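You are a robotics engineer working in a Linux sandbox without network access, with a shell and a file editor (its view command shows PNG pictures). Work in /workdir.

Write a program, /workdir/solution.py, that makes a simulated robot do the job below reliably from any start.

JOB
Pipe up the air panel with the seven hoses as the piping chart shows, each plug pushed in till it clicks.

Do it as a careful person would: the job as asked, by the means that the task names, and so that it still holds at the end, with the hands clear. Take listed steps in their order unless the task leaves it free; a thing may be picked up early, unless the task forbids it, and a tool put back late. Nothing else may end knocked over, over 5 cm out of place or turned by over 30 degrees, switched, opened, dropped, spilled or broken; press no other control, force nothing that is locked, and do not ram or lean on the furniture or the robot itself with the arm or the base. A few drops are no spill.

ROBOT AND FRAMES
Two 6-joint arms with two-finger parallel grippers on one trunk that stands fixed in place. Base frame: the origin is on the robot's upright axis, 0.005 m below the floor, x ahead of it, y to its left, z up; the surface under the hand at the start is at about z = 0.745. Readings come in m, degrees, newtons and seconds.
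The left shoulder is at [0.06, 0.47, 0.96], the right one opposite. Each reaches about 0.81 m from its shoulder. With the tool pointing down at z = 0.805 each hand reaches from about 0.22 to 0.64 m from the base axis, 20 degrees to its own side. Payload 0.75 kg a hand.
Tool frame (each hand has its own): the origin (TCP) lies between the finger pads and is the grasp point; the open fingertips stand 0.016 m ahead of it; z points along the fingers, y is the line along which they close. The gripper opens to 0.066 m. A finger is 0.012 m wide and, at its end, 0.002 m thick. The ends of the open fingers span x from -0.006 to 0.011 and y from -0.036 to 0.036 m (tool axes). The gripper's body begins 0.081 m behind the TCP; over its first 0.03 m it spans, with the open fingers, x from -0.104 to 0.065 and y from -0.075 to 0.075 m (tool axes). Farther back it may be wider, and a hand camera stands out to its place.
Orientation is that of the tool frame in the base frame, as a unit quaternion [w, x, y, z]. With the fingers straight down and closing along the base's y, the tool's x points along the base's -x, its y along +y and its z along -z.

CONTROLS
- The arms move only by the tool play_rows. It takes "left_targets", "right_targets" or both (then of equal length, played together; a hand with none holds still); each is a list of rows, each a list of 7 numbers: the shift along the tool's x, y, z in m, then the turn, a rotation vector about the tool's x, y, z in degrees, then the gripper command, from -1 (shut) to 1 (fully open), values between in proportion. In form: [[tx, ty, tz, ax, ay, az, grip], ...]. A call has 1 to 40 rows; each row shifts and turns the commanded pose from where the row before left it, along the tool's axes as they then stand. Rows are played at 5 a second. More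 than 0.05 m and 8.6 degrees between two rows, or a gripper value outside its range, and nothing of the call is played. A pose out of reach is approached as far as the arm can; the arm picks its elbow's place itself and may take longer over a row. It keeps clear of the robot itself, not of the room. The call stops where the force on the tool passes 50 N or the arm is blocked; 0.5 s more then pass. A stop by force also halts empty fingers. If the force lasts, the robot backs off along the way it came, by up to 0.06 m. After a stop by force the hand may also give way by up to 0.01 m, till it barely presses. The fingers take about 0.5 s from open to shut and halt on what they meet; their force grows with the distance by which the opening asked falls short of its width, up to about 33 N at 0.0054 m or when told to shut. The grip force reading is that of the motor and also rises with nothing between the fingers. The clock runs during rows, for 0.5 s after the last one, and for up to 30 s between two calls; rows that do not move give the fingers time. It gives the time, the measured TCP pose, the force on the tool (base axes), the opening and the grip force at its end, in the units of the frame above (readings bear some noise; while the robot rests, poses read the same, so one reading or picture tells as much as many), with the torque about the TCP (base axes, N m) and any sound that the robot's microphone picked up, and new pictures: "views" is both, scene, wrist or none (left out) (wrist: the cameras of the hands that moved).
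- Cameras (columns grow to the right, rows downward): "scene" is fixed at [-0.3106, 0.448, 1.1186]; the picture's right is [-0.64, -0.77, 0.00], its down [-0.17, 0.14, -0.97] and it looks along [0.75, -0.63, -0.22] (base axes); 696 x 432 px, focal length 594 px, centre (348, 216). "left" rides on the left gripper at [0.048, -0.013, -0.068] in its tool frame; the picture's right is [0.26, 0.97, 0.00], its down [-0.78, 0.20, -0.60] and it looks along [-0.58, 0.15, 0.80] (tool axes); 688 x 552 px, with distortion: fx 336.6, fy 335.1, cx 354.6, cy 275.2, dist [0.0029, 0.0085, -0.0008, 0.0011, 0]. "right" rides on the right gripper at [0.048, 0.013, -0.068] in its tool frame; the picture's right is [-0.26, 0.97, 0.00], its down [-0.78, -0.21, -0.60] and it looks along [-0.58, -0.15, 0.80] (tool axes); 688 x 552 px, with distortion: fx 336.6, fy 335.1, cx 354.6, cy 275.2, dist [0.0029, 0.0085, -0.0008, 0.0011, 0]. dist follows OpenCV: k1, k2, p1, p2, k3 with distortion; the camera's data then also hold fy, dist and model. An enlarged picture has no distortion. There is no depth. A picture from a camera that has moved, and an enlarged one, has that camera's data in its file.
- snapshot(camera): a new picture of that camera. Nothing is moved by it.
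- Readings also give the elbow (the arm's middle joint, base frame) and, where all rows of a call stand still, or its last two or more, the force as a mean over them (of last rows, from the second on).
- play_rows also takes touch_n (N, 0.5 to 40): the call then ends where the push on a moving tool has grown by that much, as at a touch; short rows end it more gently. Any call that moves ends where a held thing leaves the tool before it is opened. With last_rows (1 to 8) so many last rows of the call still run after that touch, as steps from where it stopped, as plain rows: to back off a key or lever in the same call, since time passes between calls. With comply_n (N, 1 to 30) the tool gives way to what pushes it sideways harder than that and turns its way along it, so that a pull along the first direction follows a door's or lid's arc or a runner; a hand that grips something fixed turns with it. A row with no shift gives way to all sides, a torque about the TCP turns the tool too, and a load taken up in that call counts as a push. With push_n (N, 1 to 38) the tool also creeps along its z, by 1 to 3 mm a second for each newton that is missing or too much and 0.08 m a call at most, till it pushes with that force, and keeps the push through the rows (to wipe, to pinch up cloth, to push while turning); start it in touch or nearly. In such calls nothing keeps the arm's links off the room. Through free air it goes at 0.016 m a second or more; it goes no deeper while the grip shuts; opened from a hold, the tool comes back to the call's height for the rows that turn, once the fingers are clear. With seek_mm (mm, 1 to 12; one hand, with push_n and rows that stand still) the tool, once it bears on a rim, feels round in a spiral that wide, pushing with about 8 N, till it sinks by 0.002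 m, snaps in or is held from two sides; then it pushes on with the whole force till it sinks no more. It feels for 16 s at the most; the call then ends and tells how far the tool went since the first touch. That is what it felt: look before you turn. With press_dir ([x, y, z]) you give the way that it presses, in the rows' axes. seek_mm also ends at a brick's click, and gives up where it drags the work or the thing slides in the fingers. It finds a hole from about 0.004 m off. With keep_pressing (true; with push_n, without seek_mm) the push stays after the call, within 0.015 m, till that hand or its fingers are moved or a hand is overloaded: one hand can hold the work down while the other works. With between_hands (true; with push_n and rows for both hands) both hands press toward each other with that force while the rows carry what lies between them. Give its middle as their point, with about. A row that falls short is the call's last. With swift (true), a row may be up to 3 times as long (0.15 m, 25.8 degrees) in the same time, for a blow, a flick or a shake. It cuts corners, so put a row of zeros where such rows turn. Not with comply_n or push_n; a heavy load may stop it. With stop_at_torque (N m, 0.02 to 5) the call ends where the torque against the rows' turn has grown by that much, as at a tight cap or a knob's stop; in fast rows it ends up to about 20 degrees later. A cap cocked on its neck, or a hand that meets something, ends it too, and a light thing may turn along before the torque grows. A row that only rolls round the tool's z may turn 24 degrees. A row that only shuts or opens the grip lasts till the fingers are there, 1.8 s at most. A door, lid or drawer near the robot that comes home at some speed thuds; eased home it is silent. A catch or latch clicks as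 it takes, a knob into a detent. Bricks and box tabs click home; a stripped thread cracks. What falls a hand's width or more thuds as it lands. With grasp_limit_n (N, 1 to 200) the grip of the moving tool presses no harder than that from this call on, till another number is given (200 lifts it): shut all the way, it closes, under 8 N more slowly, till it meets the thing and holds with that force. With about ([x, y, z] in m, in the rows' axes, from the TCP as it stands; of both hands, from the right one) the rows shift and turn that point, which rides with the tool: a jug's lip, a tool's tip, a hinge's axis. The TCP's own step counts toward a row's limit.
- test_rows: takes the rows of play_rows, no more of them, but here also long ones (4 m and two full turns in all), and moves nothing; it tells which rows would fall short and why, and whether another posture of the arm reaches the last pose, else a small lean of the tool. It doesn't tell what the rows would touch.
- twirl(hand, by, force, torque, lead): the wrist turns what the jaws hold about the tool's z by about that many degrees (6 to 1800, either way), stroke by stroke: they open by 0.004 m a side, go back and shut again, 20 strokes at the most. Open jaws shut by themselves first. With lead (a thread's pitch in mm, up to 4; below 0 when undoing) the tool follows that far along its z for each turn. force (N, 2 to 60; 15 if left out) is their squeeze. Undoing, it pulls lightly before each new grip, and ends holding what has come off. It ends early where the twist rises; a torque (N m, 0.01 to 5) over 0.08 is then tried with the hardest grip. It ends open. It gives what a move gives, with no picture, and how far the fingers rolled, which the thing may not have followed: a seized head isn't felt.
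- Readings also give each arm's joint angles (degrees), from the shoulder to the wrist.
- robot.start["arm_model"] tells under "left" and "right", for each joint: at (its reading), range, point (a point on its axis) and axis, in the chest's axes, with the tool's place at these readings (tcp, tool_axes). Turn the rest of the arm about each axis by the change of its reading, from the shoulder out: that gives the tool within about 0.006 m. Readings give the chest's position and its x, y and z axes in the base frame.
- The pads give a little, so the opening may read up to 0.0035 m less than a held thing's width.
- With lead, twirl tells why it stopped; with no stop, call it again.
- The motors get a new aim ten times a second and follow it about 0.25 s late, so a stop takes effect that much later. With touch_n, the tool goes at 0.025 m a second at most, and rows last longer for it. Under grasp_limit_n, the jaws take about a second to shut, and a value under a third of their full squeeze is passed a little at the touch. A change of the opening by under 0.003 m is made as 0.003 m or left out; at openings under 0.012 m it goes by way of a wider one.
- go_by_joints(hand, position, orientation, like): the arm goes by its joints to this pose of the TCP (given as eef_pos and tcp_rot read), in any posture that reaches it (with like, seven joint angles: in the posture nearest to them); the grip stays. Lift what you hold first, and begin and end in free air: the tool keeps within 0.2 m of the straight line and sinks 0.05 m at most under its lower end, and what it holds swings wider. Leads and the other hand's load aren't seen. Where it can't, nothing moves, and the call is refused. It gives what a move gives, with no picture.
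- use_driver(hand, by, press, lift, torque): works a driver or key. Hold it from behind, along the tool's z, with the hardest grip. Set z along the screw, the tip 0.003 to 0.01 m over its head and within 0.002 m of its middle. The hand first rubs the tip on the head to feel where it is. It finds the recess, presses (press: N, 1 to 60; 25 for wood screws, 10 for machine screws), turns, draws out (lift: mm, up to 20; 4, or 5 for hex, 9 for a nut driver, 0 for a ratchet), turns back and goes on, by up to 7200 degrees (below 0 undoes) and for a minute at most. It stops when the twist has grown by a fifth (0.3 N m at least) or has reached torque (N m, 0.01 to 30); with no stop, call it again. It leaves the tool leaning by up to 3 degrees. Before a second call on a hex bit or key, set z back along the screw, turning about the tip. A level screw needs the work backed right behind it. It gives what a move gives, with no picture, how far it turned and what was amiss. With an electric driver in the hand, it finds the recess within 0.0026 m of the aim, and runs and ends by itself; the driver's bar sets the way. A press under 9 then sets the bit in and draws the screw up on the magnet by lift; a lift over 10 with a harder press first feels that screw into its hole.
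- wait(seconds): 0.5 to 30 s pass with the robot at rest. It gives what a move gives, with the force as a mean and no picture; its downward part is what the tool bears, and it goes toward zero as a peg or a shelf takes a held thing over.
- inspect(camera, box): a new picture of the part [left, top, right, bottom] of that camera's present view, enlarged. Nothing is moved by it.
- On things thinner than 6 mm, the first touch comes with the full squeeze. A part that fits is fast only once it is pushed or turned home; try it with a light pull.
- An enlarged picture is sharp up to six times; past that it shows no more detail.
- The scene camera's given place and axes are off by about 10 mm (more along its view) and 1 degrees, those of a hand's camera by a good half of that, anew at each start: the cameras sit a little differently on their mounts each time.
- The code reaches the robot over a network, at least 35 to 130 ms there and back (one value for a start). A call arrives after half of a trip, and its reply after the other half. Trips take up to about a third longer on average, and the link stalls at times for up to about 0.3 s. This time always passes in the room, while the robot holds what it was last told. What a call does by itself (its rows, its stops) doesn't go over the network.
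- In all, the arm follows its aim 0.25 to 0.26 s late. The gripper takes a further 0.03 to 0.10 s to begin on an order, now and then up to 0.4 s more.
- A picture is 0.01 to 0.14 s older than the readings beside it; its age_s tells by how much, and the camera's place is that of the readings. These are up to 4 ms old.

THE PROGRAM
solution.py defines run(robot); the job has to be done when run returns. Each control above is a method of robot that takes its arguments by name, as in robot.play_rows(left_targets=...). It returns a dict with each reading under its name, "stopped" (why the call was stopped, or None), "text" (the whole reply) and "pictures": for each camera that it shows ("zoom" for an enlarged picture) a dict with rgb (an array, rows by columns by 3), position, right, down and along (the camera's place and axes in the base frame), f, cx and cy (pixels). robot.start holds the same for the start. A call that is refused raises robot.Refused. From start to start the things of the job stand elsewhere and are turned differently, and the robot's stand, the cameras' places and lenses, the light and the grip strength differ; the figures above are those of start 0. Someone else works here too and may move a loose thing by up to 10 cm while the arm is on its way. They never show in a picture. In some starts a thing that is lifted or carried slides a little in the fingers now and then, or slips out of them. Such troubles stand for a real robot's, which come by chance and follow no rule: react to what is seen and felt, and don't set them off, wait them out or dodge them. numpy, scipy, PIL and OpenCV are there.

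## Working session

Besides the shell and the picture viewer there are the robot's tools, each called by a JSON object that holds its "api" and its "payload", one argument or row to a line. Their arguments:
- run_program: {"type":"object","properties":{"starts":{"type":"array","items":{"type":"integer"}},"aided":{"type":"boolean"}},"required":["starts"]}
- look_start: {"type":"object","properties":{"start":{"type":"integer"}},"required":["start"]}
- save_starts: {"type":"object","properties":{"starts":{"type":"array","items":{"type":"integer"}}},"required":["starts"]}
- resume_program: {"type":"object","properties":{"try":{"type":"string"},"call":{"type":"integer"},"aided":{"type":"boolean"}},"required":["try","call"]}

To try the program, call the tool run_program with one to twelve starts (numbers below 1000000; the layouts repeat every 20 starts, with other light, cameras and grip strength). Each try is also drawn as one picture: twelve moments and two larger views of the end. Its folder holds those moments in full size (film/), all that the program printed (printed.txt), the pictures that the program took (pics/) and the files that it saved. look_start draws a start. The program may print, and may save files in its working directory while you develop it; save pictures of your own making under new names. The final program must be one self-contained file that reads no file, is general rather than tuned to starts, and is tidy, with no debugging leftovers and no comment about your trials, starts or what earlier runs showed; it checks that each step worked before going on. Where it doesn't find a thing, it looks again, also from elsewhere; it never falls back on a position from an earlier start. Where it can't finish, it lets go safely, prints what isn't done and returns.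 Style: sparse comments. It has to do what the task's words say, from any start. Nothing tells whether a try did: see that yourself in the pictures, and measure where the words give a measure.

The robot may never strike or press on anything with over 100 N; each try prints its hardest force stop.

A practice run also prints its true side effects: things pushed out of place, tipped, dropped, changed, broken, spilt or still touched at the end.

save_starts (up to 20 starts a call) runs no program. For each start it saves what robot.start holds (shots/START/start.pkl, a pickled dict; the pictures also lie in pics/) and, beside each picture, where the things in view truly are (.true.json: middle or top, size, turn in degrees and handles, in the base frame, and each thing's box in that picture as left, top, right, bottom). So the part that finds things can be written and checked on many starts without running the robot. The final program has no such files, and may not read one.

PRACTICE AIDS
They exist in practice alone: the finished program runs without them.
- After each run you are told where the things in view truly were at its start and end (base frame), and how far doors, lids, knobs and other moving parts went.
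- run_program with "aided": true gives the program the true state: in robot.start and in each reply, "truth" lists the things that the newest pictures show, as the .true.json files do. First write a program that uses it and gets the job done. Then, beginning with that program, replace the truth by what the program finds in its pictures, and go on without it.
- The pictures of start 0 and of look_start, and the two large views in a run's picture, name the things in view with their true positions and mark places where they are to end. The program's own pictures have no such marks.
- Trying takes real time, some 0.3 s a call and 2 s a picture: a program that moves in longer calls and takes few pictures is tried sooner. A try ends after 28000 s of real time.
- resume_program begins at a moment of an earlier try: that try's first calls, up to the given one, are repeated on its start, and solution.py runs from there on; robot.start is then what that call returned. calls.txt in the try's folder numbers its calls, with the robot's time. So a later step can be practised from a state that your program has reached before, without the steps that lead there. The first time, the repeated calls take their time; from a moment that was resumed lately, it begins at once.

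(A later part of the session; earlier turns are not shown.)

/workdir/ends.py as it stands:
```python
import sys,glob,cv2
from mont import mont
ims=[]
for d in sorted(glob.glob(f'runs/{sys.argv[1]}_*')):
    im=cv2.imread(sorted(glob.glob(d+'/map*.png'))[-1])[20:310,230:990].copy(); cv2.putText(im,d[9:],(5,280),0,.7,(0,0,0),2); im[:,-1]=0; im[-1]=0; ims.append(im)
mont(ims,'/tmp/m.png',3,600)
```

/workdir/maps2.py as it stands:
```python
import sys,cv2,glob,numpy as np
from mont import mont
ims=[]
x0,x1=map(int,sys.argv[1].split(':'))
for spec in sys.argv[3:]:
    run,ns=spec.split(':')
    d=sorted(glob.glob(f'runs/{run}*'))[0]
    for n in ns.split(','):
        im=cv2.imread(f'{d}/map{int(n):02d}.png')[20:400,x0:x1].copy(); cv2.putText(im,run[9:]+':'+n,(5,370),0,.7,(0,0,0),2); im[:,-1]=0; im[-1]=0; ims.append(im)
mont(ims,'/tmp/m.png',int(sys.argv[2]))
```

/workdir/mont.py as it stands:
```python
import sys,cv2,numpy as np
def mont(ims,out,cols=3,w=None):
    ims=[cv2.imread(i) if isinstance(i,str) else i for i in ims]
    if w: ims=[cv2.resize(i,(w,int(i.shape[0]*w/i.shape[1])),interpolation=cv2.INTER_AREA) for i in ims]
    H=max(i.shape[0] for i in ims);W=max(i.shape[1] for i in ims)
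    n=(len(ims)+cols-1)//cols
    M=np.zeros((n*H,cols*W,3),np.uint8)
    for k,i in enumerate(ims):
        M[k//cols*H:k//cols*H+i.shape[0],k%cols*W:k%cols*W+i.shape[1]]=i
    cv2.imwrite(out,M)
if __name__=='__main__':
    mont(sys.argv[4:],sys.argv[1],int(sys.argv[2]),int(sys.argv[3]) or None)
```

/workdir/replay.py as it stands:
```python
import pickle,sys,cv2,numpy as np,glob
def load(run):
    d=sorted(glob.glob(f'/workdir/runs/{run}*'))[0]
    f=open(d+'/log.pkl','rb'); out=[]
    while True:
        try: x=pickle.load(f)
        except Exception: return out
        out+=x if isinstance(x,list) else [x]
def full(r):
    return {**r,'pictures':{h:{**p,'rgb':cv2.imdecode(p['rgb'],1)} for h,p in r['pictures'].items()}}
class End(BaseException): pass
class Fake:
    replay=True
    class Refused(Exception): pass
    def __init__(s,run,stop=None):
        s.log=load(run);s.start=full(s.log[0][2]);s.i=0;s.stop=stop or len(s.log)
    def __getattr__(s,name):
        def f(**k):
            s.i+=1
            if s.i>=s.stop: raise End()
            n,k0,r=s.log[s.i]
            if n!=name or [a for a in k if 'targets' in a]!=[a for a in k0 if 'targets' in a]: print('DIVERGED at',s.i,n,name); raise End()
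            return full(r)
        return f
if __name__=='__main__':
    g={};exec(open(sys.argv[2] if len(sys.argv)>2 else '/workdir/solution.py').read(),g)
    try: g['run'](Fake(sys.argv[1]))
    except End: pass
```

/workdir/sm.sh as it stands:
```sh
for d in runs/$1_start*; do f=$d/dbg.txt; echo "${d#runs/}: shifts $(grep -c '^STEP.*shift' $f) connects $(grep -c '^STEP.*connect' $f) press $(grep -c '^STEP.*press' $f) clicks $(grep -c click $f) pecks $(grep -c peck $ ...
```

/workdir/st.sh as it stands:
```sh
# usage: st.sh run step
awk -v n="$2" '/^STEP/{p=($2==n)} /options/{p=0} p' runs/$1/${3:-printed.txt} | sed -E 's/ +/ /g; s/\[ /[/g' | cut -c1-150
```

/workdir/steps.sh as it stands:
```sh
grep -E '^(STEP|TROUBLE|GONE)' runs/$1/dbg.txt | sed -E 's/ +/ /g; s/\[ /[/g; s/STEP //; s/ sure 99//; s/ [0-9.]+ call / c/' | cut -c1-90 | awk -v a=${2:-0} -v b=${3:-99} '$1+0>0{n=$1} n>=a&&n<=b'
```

{"api": "run_program", "payload": {
  "starts": [40,42,27,29,33,35,39,37,38]
}}

```text
start 40: the program ran to its end; ended at 905 s after 502 calls; force stops 0; side effects: none; picture: runs/022_start40/film.png
truly, at the start (base frame, m): blue hose middle [0.36, -0.168, 0.748]; blue plug middle [0.478, -0.146, 0.752], turned -102.0 degrees; blue plug middle [0.469, -0.238, 0.752], turned -118.0 degrees; blue hose middle [0.314, 0.054, 0.748]; blue plug middle [0.406, 0.137, 0.752], turned -82.0 degrees; blue plug middle [0.442, -0.013, 0.752], turned -109.0 degrees; yellow hose middle [0.392, 0.091, 0.748]; yellow plug middle [0.489, 0.085, 0.752], turned -104.0 degrees; yellow plug middle [0.473, 0.059, 0.752], turned -95.0 degrees; yellow hose middle [0.377, -0.425, 0.75]; yellow plug middle [0.476, -0.399, 0.752], turned -86.0 degrees; yellow plug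 middle [0.451, -0.426, 0.752], turned -81.0 degrees; yellow hose middle [0.361, -0.09, 0.748]; yellow plug middle [0.43, -0.04, 0.752], turned -75.0 degrees; yellow plug middle [0.459, -0.069, 0.752], turned -67.0 degrees; red hose middle [0.331, -0.518, 0.748]
truly, at the end (base frame, m): blue hose middle [0.396, -0.092, 0.761]; blue plug middle [0.495, 0.032, 0.777], turned -90.0 degrees; blue plug middle [0.492, -0.217, 0.776], turned -91.0 degrees; blue hose middle [0.38, 0.138, 0.763]; blue plug middle [0.496, 0.171, 0.777], turned -90.0 degrees; blue plug middle [0.496, 0.112, 0.776], turned -90.0 degrees; yellow hose middle [0.407, 0.025, 0.764]; yellow plug middle [0.496, 0.072, 0.777], turned -90.0 degrees; yellow plug middle [0.495, -0.02, 0.776], turned -91.0 degrees; yellow hose middle [0.407, -0.211, 0.761]; yellow plug middle [0.494, -0.154, 0.776], turned -90.0 degrees; yellow plug middle [0.493, -0.257, 0.777], turned -91.0 degrees; yellow hose middle [0.404, -0.085, 0.763]; yellow plug middle [0.494, -0.06, 0.777], turned -91.0 degrees; yellow plug middle [0.494, -0.114, 0.776], turned -90.0 degrees; red hose middle [0.394, -0.342, 0.761]
Clicked home: the blue hose from REGULATOR OUT to MANIFOLD IN
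Clicked home: the blue hose from MANIFOLD 2 to VALVE P
Clicked home: the yellow hose from MANIFOLD 1 to START 1 IN
Clicked home: the yellow hose from START 1 OUT to START 2 IN
Clicked home: the yellow hose from START 2 OUT to VALVE X
Clicked home: the red hose from VALVE A to CYLINDER DOWN
Clicked home: the green hose from VALVE B to CYLINDER UP

start 42: the program ran to its end; ended at 1156 s after 620 calls; force stops 0; side effects: none; picture: runs/022_start42/film.png
truly, at the start (base frame, m): blue hose middle [0.412, 0.1, 0.738]; blue plug middle [0.531, 0.097, 0.742], turned -103.0 degrees; blue plug middle [0.521, 0.051, 0.742], turned -103.0 degrees; blue hose middle [0.418, 0.238, 0.738]; blue plug middle [0.533, 0.272, 0.742], turned -75.0 degrees; blue plug middle [0.527, 0.25, 0.742], turned -58.0 degrees; yellow hose middle [0.426, 0.372, 0.738]; yellow plug middle [0.503, 0.434, 0.742], turned -72.0 degrees; yellow plug middle [0.522, 0.361, 0.742], turned -83.0 degrees; yellow hose middle [0.316, -0.146, 0.738]; yellow plug middle [0.395, -0.107, 0.742], turned -79.0 degrees; yellow plug middle [0.411, -0.138, 0.742], turned -80.0 degrees; yellow hose middle [0.39, 0.164, 0.74]; yellow plug middle [0.496, 0.177, 0.742], turned -86.0 degrees; yellow plug middle [0.445, 0.081, 0.742], turned -127.0 degrees; red hose middle [0.34, -0.298, 0.738]
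truly, at the end (base frame, m): blue hose middle [0.457, 0.143, 0.751]; blue plug middle [0.553, 0.268, 0.767], turned -89.0 degrees; blue plug middle [0.558, 0.022, 0.767], turned -90.0 degrees; blue hose middle [0.435, 0.381, 0.751]; blue plug middle [0.55, 0.406, 0.767], turned -89.0 degrees; blue plug middle [0.551, 0.347, 0.767], turned -89.0 degrees; yellow hose middle [0.464, 0.257, 0.752]; yellow plug middle [0.551, 0.307, 0.767], turned -89.0 degrees; yellow plug middle [0.553, 0.217, 0.767], turned -89.0 degrees; yellow hose middle [0.469, 0.03, 0.752]; yellow plug middle [0.555, 0.084, 0.767], turned -89.0 degrees; yellow plug middle [0.558, -0.018, 0.767], turned -90.0 degrees; yellow hose middle [0.469, 0.166, 0.751]; yellow plug middle [0.555, 0.177, 0.767], turned -89.0 degrees; yellow plug middle [0.555, 0.123, 0.767], turned -89.0 degrees; red hose middle [0.461, -0.107, 0.752]
Clicked home: the blue hose from REGULATOR OUT to MANIFOLD IN
Clicked home: the blue hose from MANIFOLD 2 to VALVE P
Clicked home: the yellow hose from MANIFOLD 1 to START 1 IN
Clicked home: the yellow hose from START 1 OUT to START 2 IN
Clicked home: the yellow hose from START 2 OUT to VALVE X
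Clicked home: the red hose from VALVE A to CYLINDER DOWN
Clicked home: the green hose from VALVE B to CYLINDER UP

start 27: the program ran to its end; ended at 932 s after 496 calls; force stops 0; side effects: none; picture: runs/022_start27/film.png
truly, at the start (base frame, m): blue hose middle [0.366, -0.113, 0.735]; blue plug middle [0.484, -0.111, 0.739], turned -101.0 degrees; blue plug middle [0.475, -0.158, 0.739], turned -101.0 degrees; blue hose middle [0.267, -0.062, 0.735]; blue plug middle [0.359, 0.006, 0.739], turned -80.0 degrees; blue plug middle [0.398, -0.079, 0.739], turned -84.0 degrees; yellow hose middle [0.425, 0.247, 0.735]; yellow plug middle [0.52, 0.27, 0.739], turned -79.0 degrees; yellow plug middle [0.511, 0.222, 0.739], turned -88.0 degrees; yellow hose middle [0.327, -0.353, 0.735]; yellow plug middle [0.407, -0.307, 0.739], turned -76.0 degrees; yellow plug middle [0.421, -0.346, 0.739], turned -79.0 degrees; yellow hose middle [0.434, 0.018, 0.735]; yellow plug middle [0.528, -0.023, 0.739], turned -127.0 degrees; yellow plug middle [0.47, -0.059, 0.739], turned -109.0 degrees; red hose middle [0.454, -0.543, 0.735]
truly, at the end (base frame, m): blue hose middle [0.442, -0.042, 0.75]; blue plug middle [0.538, 0.079, 0.763], turned -89.0 degrees; blue plug middle [0.544, -0.161, 0.763], turned -89.0 degrees; blue hose middle [0.421, 0.185, 0.749]; blue plug middle [0.535, 0.215, 0.763], turned -89.0 degrees; blue plug middle [0.536, 0.157, 0.763], turned -88.0 degrees; yellow hose middle [0.45, 0.071, 0.749]; yellow plug middle [0.538, 0.118, 0.763], turned -89.0 degrees; yellow plug middle [0.539, 0.029, 0.762], turned -89.0 degrees; yellow hose middle [0.455, -0.152, 0.75]; yellow plug middle [0.541, -0.101, 0.763], turned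 -88.0 degrees; yellow plug middle [0.543, -0.2, 0.763], turned -89.0 degrees; yellow hose middle [0.453, -0.027, 0.753]; yellow plug middle [0.54, -0.009, 0.763], turned -89.0 degrees; yellow plug middle [0.541, -0.062, 0.763], turned -88.0 degrees; red hose middle [0.448, -0.286, 0.749]
Clicked home: the blue hose from REGULATOR OUT to MANIFOLD IN
Clicked home: the blue hose from MANIFOLD 2 to VALVE P
Clicked home: the yellow hose from MANIFOLD 1 to START 1 IN
Clicked home: the yellow hose from START 1 OUT to START 2 IN
Clicked home: the yellow hose from START 2 OUT to VALVE X
Clicked home: the red hose from VALVE A to CYLINDER DOWN
Clicked home: the green hose from VALVE B to CYLINDER UP

start 29: the program ran to its end; ended at 1260 s after 611 calls; force stops 0; side effects: none; picture: runs/022_start29/film.png
truly, at the start (base frame, m): blue hose middle [0.378, 0.187, 0.739]; blue plug middle [0.507, 0.218, 0.743], turned -83.0 degrees; blue plug middle [0.479, 0.161, 0.743], turned -92.0 degrees; blue hose middle [0.279, 0.32, 0.739]; blue plug middle [0.39, 0.356, 0.743], turned -80.0 degrees; blue plug middle [0.399, 0.31, 0.743], turned -82.0 degrees; yellow hose middle [0.378, 0.353, 0.739]; yellow plug middle [0.438, 0.426, 0.743], turned -54.0 degrees; yellow plug middle [0.466, 0.387, 0.743], turned -54.0 degrees; yellow hose middle [0.434, -0.017, 0.739]; yellow plug middle [0.528, -0.06, 0.743], turned -118.0 degrees; yellow plug middle [0.471, -0.099, 0.743], turned -139.0 degrees; yellow hose middle [0.415, 0.274, 0.739]; yellow plug middle [0.505, 0.339, 0.743], turned -63.0 degrees; yellow plug middle [0.499, 0.238, 0.743], turned -87.0 degrees; red hose middle [0.31, -0.172, 0.74]
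truly, at the end (base frame, m): blue hose middle [0.433, 0.209, 0.751]; blue plug middle [0.515, 0.344, 0.767], turned -82.0 degrees; blue plug middle [0.544, 0.101, 0.767], turned -84.0 degrees; blue hose middle [0.403, 0.479, 0.749]; blue plug middle [0.498, 0.48, 0.767], turned -83.0 degrees; blue plug middle [0.505, 0.422, 0.767], turned -84.0 degrees; yellow hose middle [0.428, 0.324, 0.752]; yellow plug middle [0.51, 0.383, 0.767], turned -83.0 degrees; yellow plug middle [0.521, 0.294, 0.767], turned -83.0 degrees; yellow hose middle [0.455, 0.102, 0.755]; yellow plug middle [0.536, 0.162, 0.767], turned -83.0 degrees; yellow plug middle [0.549, 0.063, 0.767], turned -83.0 degrees; yellow hose middle [0.44, 0.217, 0.753]; yellow plug middle [0.526, 0.255, 0.767], turned -83.0 degrees; yellow plug middle [0.532, 0.201, 0.767], turned -83.0 degrees; red hose middle [0.462, -0.028, 0.759]
Clicked home: the blue hose from REGULATOR OUT to MANIFOLD IN
Clicked home: the blue hose from MANIFOLD 2 to VALVE P
Clicked home: the yellow hose from MANIFOLD 1 to START 1 IN
Clicked home: the yellow hose from START 1 OUT to START 2 IN
Clicked home: the yellow hose from START 2 OUT to VALVE X
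Clicked home: the red hose from VALVE A to CYLINDER DOWN
Clicked home: the green hose from VALVE B to CYLINDER UP

start 33: the program ran to its end; ended at 992 s after 541 calls; force stops 0; side effects: none; picture: runs/022_start33/film.png
truly, at the start (base frame, m): blue hose middle [0.346, 0.104, 0.735]; blue plug middle [0.471, 0.093, 0.739], turned -115.0 degrees; blue plug middle [0.443, 0.083, 0.739], turned -79.0 degrees; blue hose middle [0.366, 0.206, 0.735]; blue plug middle [0.424, 0.311, 0.739], turned -38.0 degrees; blue plug middle [0.462, 0.272, 0.739], turned -34.0 degrees; yellow hose middle [0.407, 0.353, 0.735]; yellow plug middle [0.475, 0.421, 0.739], turned -42.0 degrees; yellow plug middle [0.504, 0.335, 0.739], turned -88.0 degrees; yellow hose middle [0.344, -0.159, 0.737]; yellow plug middle [0.378, -0.076, 0.739], turned -18.0 degrees; yellow plug middle [0.347, -0.074, 0.739], turned 6.0 degrees; yellow hose middle [0.421, 0.149, 0.736]; yellow plug middle [0.507, 0.188, 0.739], turned -85.0 degrees; yellow plug middle [0.51, 0.139, 0.739], turned -84.0 degrees; red hose middle [0.413, -0.242, 0.735]
truly, at the end (base frame, m): blue hose middle [0.445, 0.176, 0.747]; blue plug middle [0.538, 0.299, 0.762], turned -86.0 degrees; blue plug middle [0.549, 0.069, 0.762], turned -87.0 degrees; blue hose middle [0.418, 0.393, 0.747]; blue plug middle [0.531, 0.428, 0.762], turned -87.0 degrees; blue plug middle [0.533, 0.373, 0.762], turned -87.0 degrees; yellow hose middle [0.45, 0.292, 0.747]; yellow plug middle [0.535, 0.336, 0.762], turned -87.0 degrees; yellow plug middle [0.539, 0.251, 0.762], turned -87.0 degrees; yellow hose middle [0.462, 0.077, 0.751]; yellow plug middle [0.547, 0.127, 0.762], turned -87.0 degrees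; yellow plug middle [0.552, 0.032, 0.762], turned -87.0 degrees; yellow hose middle [0.456, 0.191, 0.752]; yellow plug middle [0.542, 0.214, 0.762], turned -87.0 degrees; yellow plug middle [0.545, 0.164, 0.762], turned -88.0 degrees; red hose middle [0.497, -0.008, 0.777]
Clicked home: the blue hose from REGULATOR OUT to MANIFOLD IN
Clicked home: the blue hose from MANIFOLD 2 to VALVE P
Clicked home: the yellow hose from MANIFOLD 1 to START 1 IN
Clicked home: the yellow hose from START 1 OUT to START 2 IN
Clicked home: the yellow hose from START 2 OUT to VALVE X
Clicked home: the red hose from VALVE A to CYLINDER DOWN
Clicked home: the green hose from VALVE B to CYLINDER UP

start 35: the program ran to its end; ended at 1289 s after 674 calls; force stops 0; side effects: none; picture: runs/022_start35/film.png
truly, at the start (base frame, m): blue hose middle [0.316, 0.145, 0.743]; blue plug middle [0.44, 0.148, 0.747], turned -78.0 degrees; blue plug middle [0.413, 0.103, 0.747], turned -91.0 degrees; blue hose middle [0.275, 0.284, 0.743]; blue plug middle [0.382, 0.299, 0.747], turned -99.0 degrees; blue plug middle [0.397, 0.273, 0.747], turned -85.0 degrees; yellow hose middle [0.434, 0.343, 0.743]; yellow plug middle [0.515, 0.364, 0.747], turned -63.0 degrees; yellow plug middle [0.507, 0.274, 0.747], turned -93.0 degrees; yellow hose middle [0.378, -0.04, 0.745]; yellow plug middle [0.449, -0.057, 0.747], turned -122.0 degrees; yellow plug middle [0.476, -0.041, 0.747], turned -90.0 degrees; yellow hose middle [0.408, 0.229, 0.745]; yellow plug middle [0.498, 0.195, 0.747], turned -113.0 degrees; yellow plug middle [0.484, 0.219, 0.747], turned -89.0 degrees; red hose middle [0.438, -0.302, 0.744]
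truly, at the end (base frame, m): blue hose middle [0.443, 0.209, 0.76]; blue plug middle [0.524, 0.33, 0.769], turned -83.0 degrees; blue plug middle [0.55, 0.101, 0.77], turned -84.0 degrees; blue hose middle [0.398, 0.421, 0.753]; blue plug middle [0.508, 0.459, 0.77], turned -84.0 degrees; blue plug middle [0.515, 0.403, 0.769], turned -83.0 degrees; yellow hose middle [0.474, 0.366, 0.771]; yellow plug middle [0.519, 0.366, 0.77], turned -82.0 degrees; yellow plug middle [0.529, 0.283, 0.77], turned -85.0 degrees; yellow hose middle [0.464, 0.097, 0.758]; yellow plug middle [0.544, 0.158, 0.77], turned -83.0 degrees; yellow plug middle [0.555, 0.064, 0.77], turned -83.0 degrees; yellow hose middle [0.449, 0.211, 0.757]; yellow plug middle [0.534, 0.246, 0.77], turned -83.0 degrees; yellow plug middle [0.54, 0.195, 0.77], turned -84.0 degrees; red hose middle [0.467, -0.028, 0.761]
Trying again: the plug isn't seen in the fingers
Trying again: the plug isn't seen in the fingers
Trying again: the plug isn't seen in the fingers
Clicked home: the blue hose from REGULATOR OUT to MANIFOLD IN
Clicked home: the blue hose from MANIFOLD 2 to VALVE P
Clicked home: the yellow hose from MANIFOLD 1 to START 1 IN
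Clicked home: the yellow hose from START 1 OUT to START 2 IN
Clicked home: the yellow hose from START 2 OUT to VALVE X
Clicked home: the red hose from VALVE A to CYLINDER DOWN
Clicked home: the green hose from VALVE B to CYLINDER UP

start 39: the program ran to its end; ended at 1552 s after 770 calls; force stops 0; side effects: none; picture: runs/022_start39/film.png
truly, at the start (base frame, m): blue hose middle [0.444, 0.121, 0.746]; blue plug middle [0.563, 0.115, 0.75], turned -105.0 degrees; blue plug middle [0.551, 0.069, 0.75], turned -105.0 degrees; blue hose middle [0.416, 0.284, 0.746]; blue plug middle [0.515, 0.342, 0.75], turned -80.0 degrees; blue plug middle [0.542, 0.283, 0.75], turned -78.0 degrees; yellow hose middle [0.422, 0.405, 0.746]; yellow plug middle [0.509, 0.466, 0.75], turned -66.0 degrees; yellow plug middle [0.511, 0.37, 0.75], turned -85.0 degrees; yellow hose middle [0.374, -0.087, 0.746]; yellow plug middle [0.482, -0.063, 0.75], turned -86.0 degrees; yellow plug middle [0.439, -0.142, 0.75], turned -112.0 degrees; yellow hose middle [0.385, 0.184, 0.746]; yellow plug middle [0.473, 0.188, 0.75], turned -96.0 degrees; yellow plug middle [0.476, 0.16, 0.75], turned -97.0 degrees; red hose middle [0.471, -0.24, 0.746]
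truly, at the end (base frame, m): blue hose middle [0.468, 0.158, 0.758]; blue plug middle [0.562, 0.283, 0.774], turned -88.0 degrees; blue plug middle [0.57, 0.042, 0.774], turned -89.0 degrees; blue hose middle [0.443, 0.387, 0.759]; blue plug middle [0.558, 0.418, 0.774], turned -88.0 degrees; blue plug middle [0.559, 0.361, 0.774], turned -88.0 degrees; yellow hose middle [0.474, 0.276, 0.759]; yellow plug middle [0.56, 0.322, 0.774], turned -88.0 degrees; yellow plug middle [0.563, 0.233, 0.774], turned -89.0 degrees; yellow hose middle [0.481, 0.045, 0.764]; yellow plug middle [0.567, 0.103, 0.774], turned -88.0 degrees; yellow plug middle [0.571, 0.003, 0.774], turned -88.0 degrees; yellow hose middle [0.476, 0.165, 0.761]; yellow plug middle [0.565, 0.194, 0.774], turned -88.0 degrees; yellow plug middle [0.567, 0.141, 0.774], turned -88.0 degrees; red hose middle [0.475, -0.087, 0.76]
Clicked home: the blue hose from REGULATOR OUT to MANIFOLD IN
Clicked home: the blue hose from MANIFOLD 2 to VALVE P
Clicked home: the yellow hose from MANIFOLD 1 to START 1 IN
Clicked home: the yellow hose from START 1 OUT to START 2 IN
Clicked home: the yellow hose from START 2 OUT to VALVE X
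Clicked home: the red hose from VALVE A to CYLINDER DOWN
Clicked home: the green hose from VALVE B to CYLINDER UP

start 37: the program ran to its end; ended at 1028 s after 539 calls; force stops 0; side effects: none; picture: runs/022_start37/film.png
truly, at the start (base frame, m): blue hose middle [0.43, 0.119, 0.738]; blue plug middle [0.542, 0.095, 0.737], turned -111.0 degrees; blue plug middle [0.525, 0.051, 0.737], turned -111.0 degrees; blue hose middle [0.323, 0.345, 0.734]; blue plug middle [0.432, 0.329, 0.738], turned -121.0 degrees; blue plug middle [0.428, 0.281, 0.737], turned -108.0 degrees; yellow hose middle [0.413, 0.39, 0.736]; yellow plug middle [0.492, 0.443, 0.737], turned -69.0 degrees; yellow plug middle [0.503, 0.396, 0.737], turned -69.0 degrees; yellow hose middle [0.428, -0.034, 0.734]; yellow plug middle [0.514, -0.079, 0.737], turned -132.0 degrees; yellow plug middle [0.478, -0.105, 0.737], turned -125.0 degrees; yellow hose middle [0.398, 0.21, 0.734]; yellow plug middle [0.485, 0.175, 0.737], turned -127.0 degrees; yellow plug middle [0.456, 0.137, 0.737], turned -126.0 degrees; red hose middle [0.414, -0.278, 0.734]
truly, at the end (base frame, m): blue hose middle [0.45, 0.161, 0.746]; blue plug middle [0.555, 0.05, 0.76], turned -88.0 degrees; blue hose middle [0.428, 0.383, 0.746]; blue plug middle [0.541, 0.41, 0.761], turned -88.0 degrees; blue plug middle [0.544, 0.355, 0.761], turned -88.0 degrees; yellow hose middle [0.459, 0.275, 0.751]; yellow plug middle [0.545, 0.318, 0.761], turned -88.0 degrees; yellow plug middle [0.549, 0.233, 0.761], turned -89.0 degrees; yellow hose middle [0.467, 0.057, 0.755]; yellow plug middle [0.553, 0.108, 0.761], turned -88.0 degrees; yellow plug middle [0.557, 0.012, 0.76], turned -87.0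 degrees; yellow hose middle [0.462, 0.166, 0.748]; yellow plug middle [0.55, 0.196, 0.76], turned -88.0 degrees; yellow plug middle [0.552, 0.145, 0.761], turned -88.0 degrees; red hose middle [0.461, -0.072, 0.749]; red plug middle [0.558, -0.025, 0.761], turned -88.0 degrees
Clicked home: the blue hose from REGULATOR OUT to MANIFOLD IN
Clicked home: the blue hose from MANIFOLD 2 to VALVE P
Clicked home: the yellow hose from MANIFOLD 1 to START 1 IN
Clicked home: the yellow hose from START 1 OUT to START 2 IN
Clicked home: the yellow hose from START 2 OUT to VALVE X
Clicked home: the red hose from VALVE A to CYLINDER DOWN
Clicked home: the green hose from VALVE B to CYLINDER UP

start 38: the program ran to its end; ended at 1017 s after 570 calls; force stops 0; side effects: none; picture: runs/022_start38/film.png
truly, at the start (base frame, m): blue hose middle [0.371, 0.039, 0.744]; blue plug middle [0.496, 0.031, 0.747], turned -78.0 degrees; blue plug middle [0.468, 0.043, 0.746], turned -76.0 degrees; blue hose middle [0.422, 0.371, 0.742]; blue plug middle [0.548, 0.31, 0.746], turned -131.0 degrees; blue plug middle [0.467, 0.288, 0.746], turned -122.0 degrees; yellow hose middle [0.436, 0.481, 0.743]; yellow plug middle [0.528, 0.497, 0.746], turned -99.0 degrees; yellow plug middle [0.524, 0.439, 0.746], turned -104.0 degrees; yellow hose middle [0.4, -0.145, 0.743]; yellow plug middle [0.49, -0.12, 0.746], turned -89.0 degrees; yellow plug middle [0.491, -0.168, 0.746], turned -89.0 degrees; yellow hose middle [0.413, 0.262, 0.743]; yellow plug middle [0.508, 0.221, 0.746], turned -129.0 degrees; yellow plug middle [0.452, 0.181, 0.746], turned -132.0 degrees; red hose middle [0.314, -0.274, 0.742]
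truly, at the end (base frame, m): blue hose middle [0.465, 0.152, 0.754]; blue plug middle [0.56, 0.274, 0.77], turned -88.0 degrees; blue plug middle [0.566, 0.032, 0.77], turned -89.0 degrees; blue hose middle [0.446, 0.365, 0.755]; blue plug middle [0.558, 0.41, 0.77], turned -89.0 degrees; blue plug middle [0.559, 0.352, 0.77], turned -89.0 degrees; yellow hose middle [0.473, 0.264, 0.756]; yellow plug middle [0.56, 0.313, 0.771], turned -89.0 degrees; yellow plug middle [0.562, 0.224, 0.77], turned -89.0 degrees; yellow hose middle [0.478, 0.042, 0.757]; yellow plug middle [0.565, 0.093, 0.77], turned -89.0 degrees; yellow plug middle [0.567, -0.007, 0.771], turned -89.0 degrees; yellow hose middle [0.474, 0.154, 0.758]; yellow plug middle [0.563, 0.185, 0.771], turned -89.0 degrees; yellow plug middle [0.564, 0.132, 0.771], turned -89.0 degrees; red hose middle [0.47, -0.093, 0.759]
Trying again: the plug isn't where it was
Clicked home: the blue hose from REGULATOR OUT to MANIFOLD IN
Clicked home: the blue hose from MANIFOLD 2 to VALVE P
Clicked home: the yellow hose from MANIFOLD 1 to START 1 IN
Clicked home: the yellow hose from START 1 OUT to START 2 IN
Clicked home: the yellow hose from START 2 OUT to VALVE X
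Clicked home: the red hose from VALVE A to CYLINDER DOWN
Clicked home: the green hose from VALVE B to CYLINDER UP
```

```bash
cd /workdir; sh sm.sh 022; python ends.py 022
```

```text
022_start27: shifts 3 connects 14 press 0 clicks 14 pecks 14 END real 1087 MB 424
022_start29: shifts 12 connects 14 press 1 clicks 14 pecks 14 END real 1518 MB 431
022_start33: shifts 6 connects 14 press 0 clicks 14 pecks 14 END real 1324 MB 351
022_start35: shifts 9 connects 17 press 5 clicks 14 pecks 14 END real 1595 MB 358
   26 c542 connect yellow [384. 168.] 50 to 7 left 15 0 => TROUBLE the plug isn't seen in the fingers  
   27 c561 connect yellow [385. 169.] 45 to 7 left 15 0 => TROUBLE the plug isn't seen in the fingers  
   28 c581 connect yellow [385. 169.] 45 to 7 left 15 0 => TROUBLE the plug isn't seen in the fingers  
022_start37: shifts 6 connects 14 press 0 clicks 14 pecks 14 END real 1292 MB 375
022_start38: shifts 6 connects 15 press 2 clicks 14 pecks 14 END real 1265 MB 341
   19 c485 connect yellow [505. 419.] 15 to 2 left 15 0 => TROUBLE the plug isn't where it was  
022_start39: shifts 21 connects 14 press 1 clicks 13 pecks 14 END real 1829 MB 475
022_start40: shifts 3 connects 14 press 0 clicks 14 pecks 14 END real 1079 MB 425
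022_start42: shifts 10 connects 14 press 0 clicks 14 pecks 14 END real 1410 MB 411
```

View /tmp/m.png

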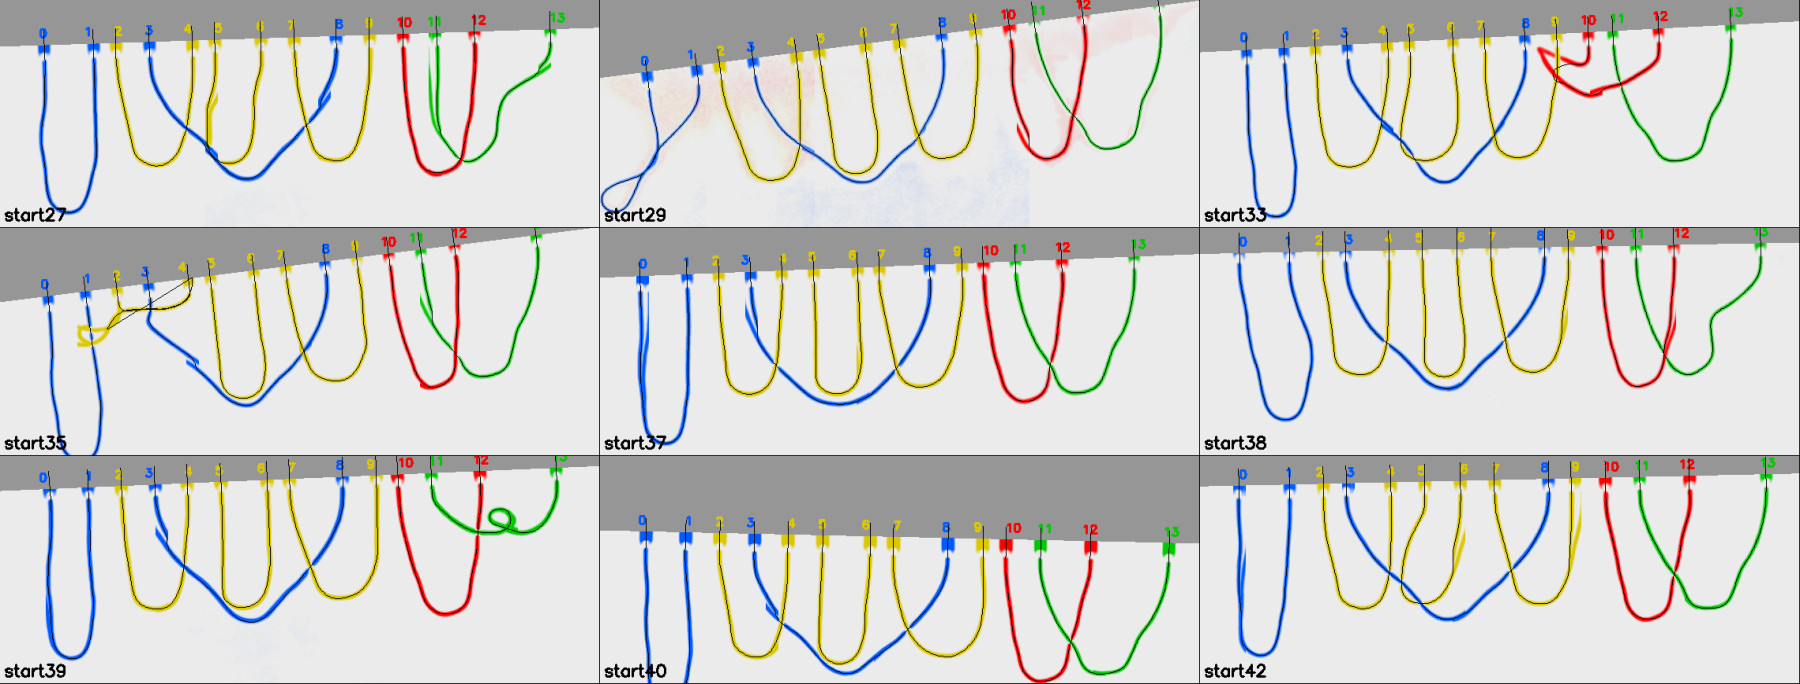

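```bash
cd /workdir && cat > heard.py <<'E'
import sys,glob,collections
from replay import load
for d in sorted(glob.glob(f'runs/{sys.argv[1]}_*')):
    log=load(d[5:]); H=[(i,l) for i,(n,k,r) in enumerate(log) for l in r.get('text','').splitlines() if l.startswith('heard')]
    print(d[5:],dict(collections.Counter(l[:40] for _,l in H)))
E
python heard.py 022; sh steps.sh 022_start39; sh st.sh 022_start35 26 dbg.txt;  sh st.sh 022_start35 27 dbg.txt; sh steps.sh 022_start35 25 32; sh st.sh 022_start38 19 dbg.txt; python mont.py /tmp/m.png 3 600 runs/022_start35/d26_*h.jpg runs/022_start35/d27_*h.jpg runs/022_start38/d19_1a.jpg
```

```text
022_start27 {'heard: snap': 14}
022_start29 {'heard: snap': 14}
022_start33 {'heard: snap': 14}
022_start35 {'heard: snap': 14}
022_start37 {'heard: snap': 14}
022_start38 {'heard: snap': 14}
022_start39 {'heard: snap': 14}
022_start40 {'heard: snap': 14}
022_start42 {'heard: snap': 14}
1 c36 shift blue [0, 1] left hose [385. 314.] -> [310. 464.] 0.034
2 c50 connect yellow [507. 378.] -10 to 4 left 15 0
3 c77 connect yellow [489. 450.] 65 to 2 left 15 0
4 c100 connect blue [551. 76.] -15 to 8 left 20 0
5 c123 connect blue [562. 123.] 5 to 3 left 20 0
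6 c155 connect yellow [473. 166.] 0 to 6 left 15 0
7 c180 connect yellow [518. 221.] 35 to 5 left 15 0 sure 98
8 c205 shift blue [0, 1] left hose [348. 396.] -> [438. 561.] 0.034
9 c221 connect blue [455. 386.] -70 to 1 left 15 0
10 c254 connect blue [384. 313.] -135 to 0 left 15 0
11 c281 shift yellow [9, 7] left hose [320. -65.] -> [275. 190.] 0.034
12 c297 connect red [517. -156.] 35 to 10 right 20 0
13 c328 connect red [563. -162.] -20 to 12 right 15 0
14 c358 shift green [11, 13] left hose [289. 165.] -> [259. -75.] 0.085
15 c373 connect yellow [354. 85.] -70 to 7 left 15 0
16 c398 connect yellow [332. 47.] -135 to 9 left 20 0
17 c425 shift green [11, 13] right hose [308. -71.] -> [338. -221.] 0.034
18 c441 shift green [11, 13] right hose [333. -220.] -> [378. -355.] 0.034
19 c457 shift green [11, 13] right hose [379. -355.] -> [409. -490.] 0.034
20 c473 shift green [11, 13] right hose [381. -457.] -> [336. -157.] 0.034
21 c488 shift green [13, 11] right hose [359. -208.] -> [389. -373.] 0.034
22 c502 shift green [11, 13] right hose [402. -359.] -> [417. -494.] 0.034
23 c516 shift green [13, 11] right hose [362. -472.] -> [302. -217.] 0.034
24 c530 shift green [13, 11] right hose [347. -234.] -> [362. -69.] 0.034
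25 c545 shift green [13, 11] right hose [342. -111.] -> [342. -366.] 0.034
26 c559 shift green [11, 13] right hose [343. -306.] -> [358. -96.] 0.034
27 c574 shift green [11, 13] right hose [346. -159.] -> [361. -399.] 0.034
28 c590 shift green [11, 13] right hose [362. -336.] -> [362. -141.] 0.034
29 c605 shift green [11, 13] right hose [345. -130.] -> [330. 5.] 0.034
30 c621 shift green [11, 13] right hose [331. -68.] -> [331. -338.] 0.034
31 c639 shift green [11, 13] right hose [348. -282.] -> [363. -132.] 0.034
32 c655 shift green [13, 11] right hose [361. -135.] -> [346. -15.] 0.034
33 c670 shift green [13, 11] right hose [308. -56.] -> [293. -341.] 0.034
34 c688 connect green [420. -337.] -5 to 11 right 15 0
35 c712 connect green [424. -187.] -90 to 13 right 15 0
36 c750 press 13 right 
STEP 26 1032 call 542 connect yellow [384. 168.] 50 to 7 left 15 0 sure 99
 loose [-0.13 -1.77 0.05] turn -2.7 tilt 0.6 q 0.93
 down [-0.45 1.58 -0.55] width 0.0116 25.0
 hold [10.49 -0.4 2.86] pitch 5.2 q 0.19 0.0116
TROUBLE the plug isn't seen in the fingers ['', ''] 
STEP 27 1068 call 561 connect yellow [385. 169.] 45 to 7 left 15 0 sure 99
 loose [-1.1 -1.09 1.28] turn 0.8 tilt -2.8 q 0.95
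 down [-1.08 1.49 -1.05] width 0.0116 24.8
 hold [7.03 -0.34 5.21] pitch 7.2 q 0.21 0.0116
TROUBLE the plug isn't seen in the fingers ['', ''] 
25 c527 shift yellow [9, 7] left hose [302. 203.] -> [302. 8.] 0.034
26 c542 connect yellow [384. 168.] 50 to 7 left 15 0
TROUBLE the plug isn't seen in the fingers ['', ''] 
27 c561 connect yellow [385. 169.] 45 to 7 left 15 0
TROUBLE the plug isn't seen in the fingers ['', ''] 
28 c581 connect yellow [385. 169.] 45 to 7 left 15 0
TROUBLE the plug isn't seen in the fingers ['', ''] 
29 c601 shift yellow [7, 9] left hose [368. 155.] -> [338. 260.] 0.034
30 c618 connect yellow [356. 272.] 50 to 7 left 15 0
31 c643 connect yellow [402. 48.] -80 to 9 left 15 0
STEP 19 855 call 485 connect yellow [505. 419.] 15 to 2 left 15 0 sure 99
 loose [-8. -5.46 -1.05] turn 25.4 tilt -0.1 q 0.18
TROUBLE the plug isn't where it was ['', ''] 
```

View /tmp/m.png

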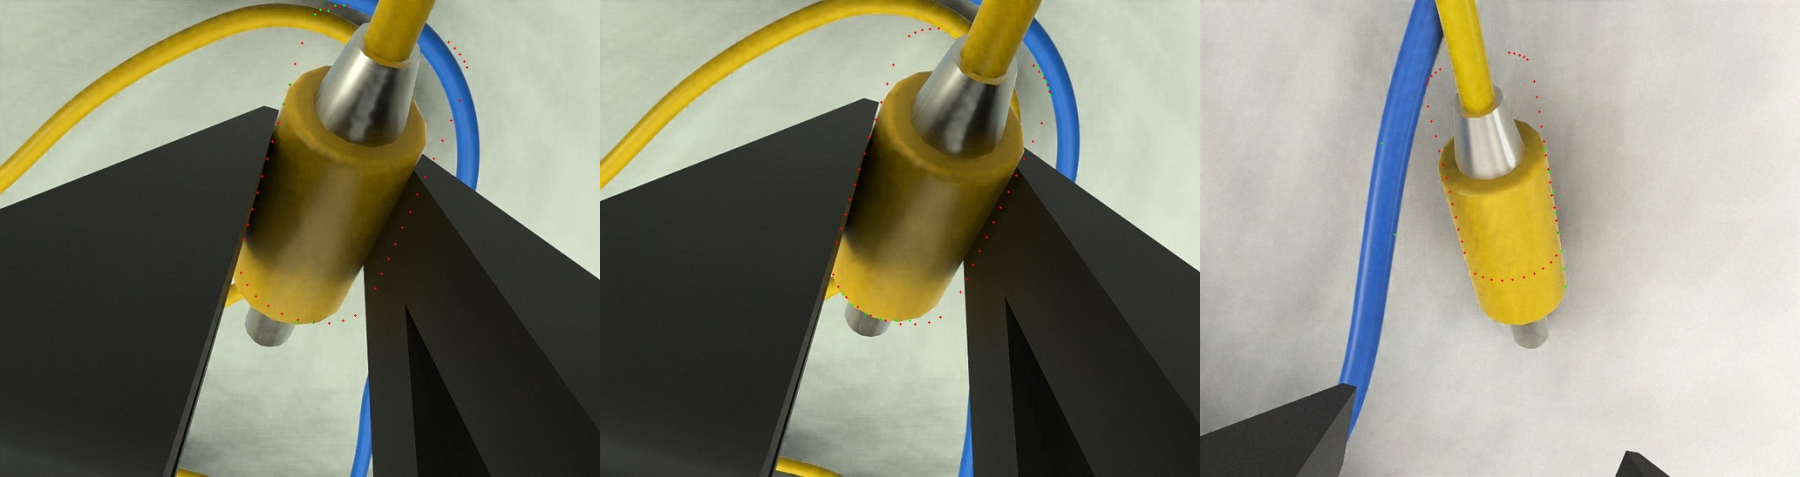

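```bash
cd /workdir && python maps2.py 560:1180 3 022_start39:17,18,19,20,21,22,23,24,25,26,33,34; grep -A3 -E "options" runs/022_start39/dbg.txt | grep -B3 -E "^STEP (17|18|19|20|21|25) " | cut -c1-150
```

```text
--
  order [[11, 13]] options [(3.0, [11, 13])]
  consider green [11, 13] now 15.7 after 0.8 total 2.3
STEP 17 802 call 425 shift green [11, 13] right hose [308. -71.] -> [ 338. -221.] 0.034
  hose 1.5 0.83   down [-0.26  0.71  1.26]   down [-0.3   0.91  1.14]   width 0.0022 27.0
  order [[11, 13]] options [(4.2, [11, 13])]
  consider green [11, 13] now 17.5 after 0.4 total 1.7
STEP 18 838 call 441 shift green [11, 13] right hose [ 333. -220.] -> [ 378. -355.] 0.034
  hose 0.5 0.84   down [-0.25  0.73  0.58]   down [-0.24  0.85  0.6 ]   width 0.0022 27.3
  order [[11, 13]] options [(5.4, [11, 13])]
  consider green [11, 13] now 14.4 after 0.4 total 1.7
STEP 19 873 call 457 shift green [11, 13] right hose [ 379. -355.] -> [ 409. -490.] 0.034
  hose 0.0 0.83   down [ 0.03 -0.02  0.12]   down [ 0.12 -0.01  0.04]   width 0.0022 27.5
  order [[11, 13]] options [(6.6, [11, 13])]
  consider green [11, 13] now 14.8 after 1.6 total 4.6
STEP 20 906 call 473 shift green [11, 13] right hose [ 381. -457.] -> [ 336. -157.] 0.034
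  hose -1.0 0.81   down [-0.88  0.57 -0.26]   width 0.0026 26.8
  order [[13, 11]] options [(8.5, [13, 11])]
  consider green [13, 11] now 18.2 after 0.4 total 1.9
STEP 21 937 call 488 shift green [13, 11] right hose [ 359. -208.] -> [ 389. -373.] 0.034
--
  hose 0.5 0.84   down [0.92 0.55 0.78]   down [1.2  0.75 0.69]   width 0.0026 26.5
  order [[13, 11]] options [(12.6, [13, 11])]
  consider green [13, 11] now 16.6 after 0.5 total 2.6
STEP 25 1056 call 545 shift green [13, 11] right hose [ 342. -111.] -> [ 342. -366.] 0.034
```

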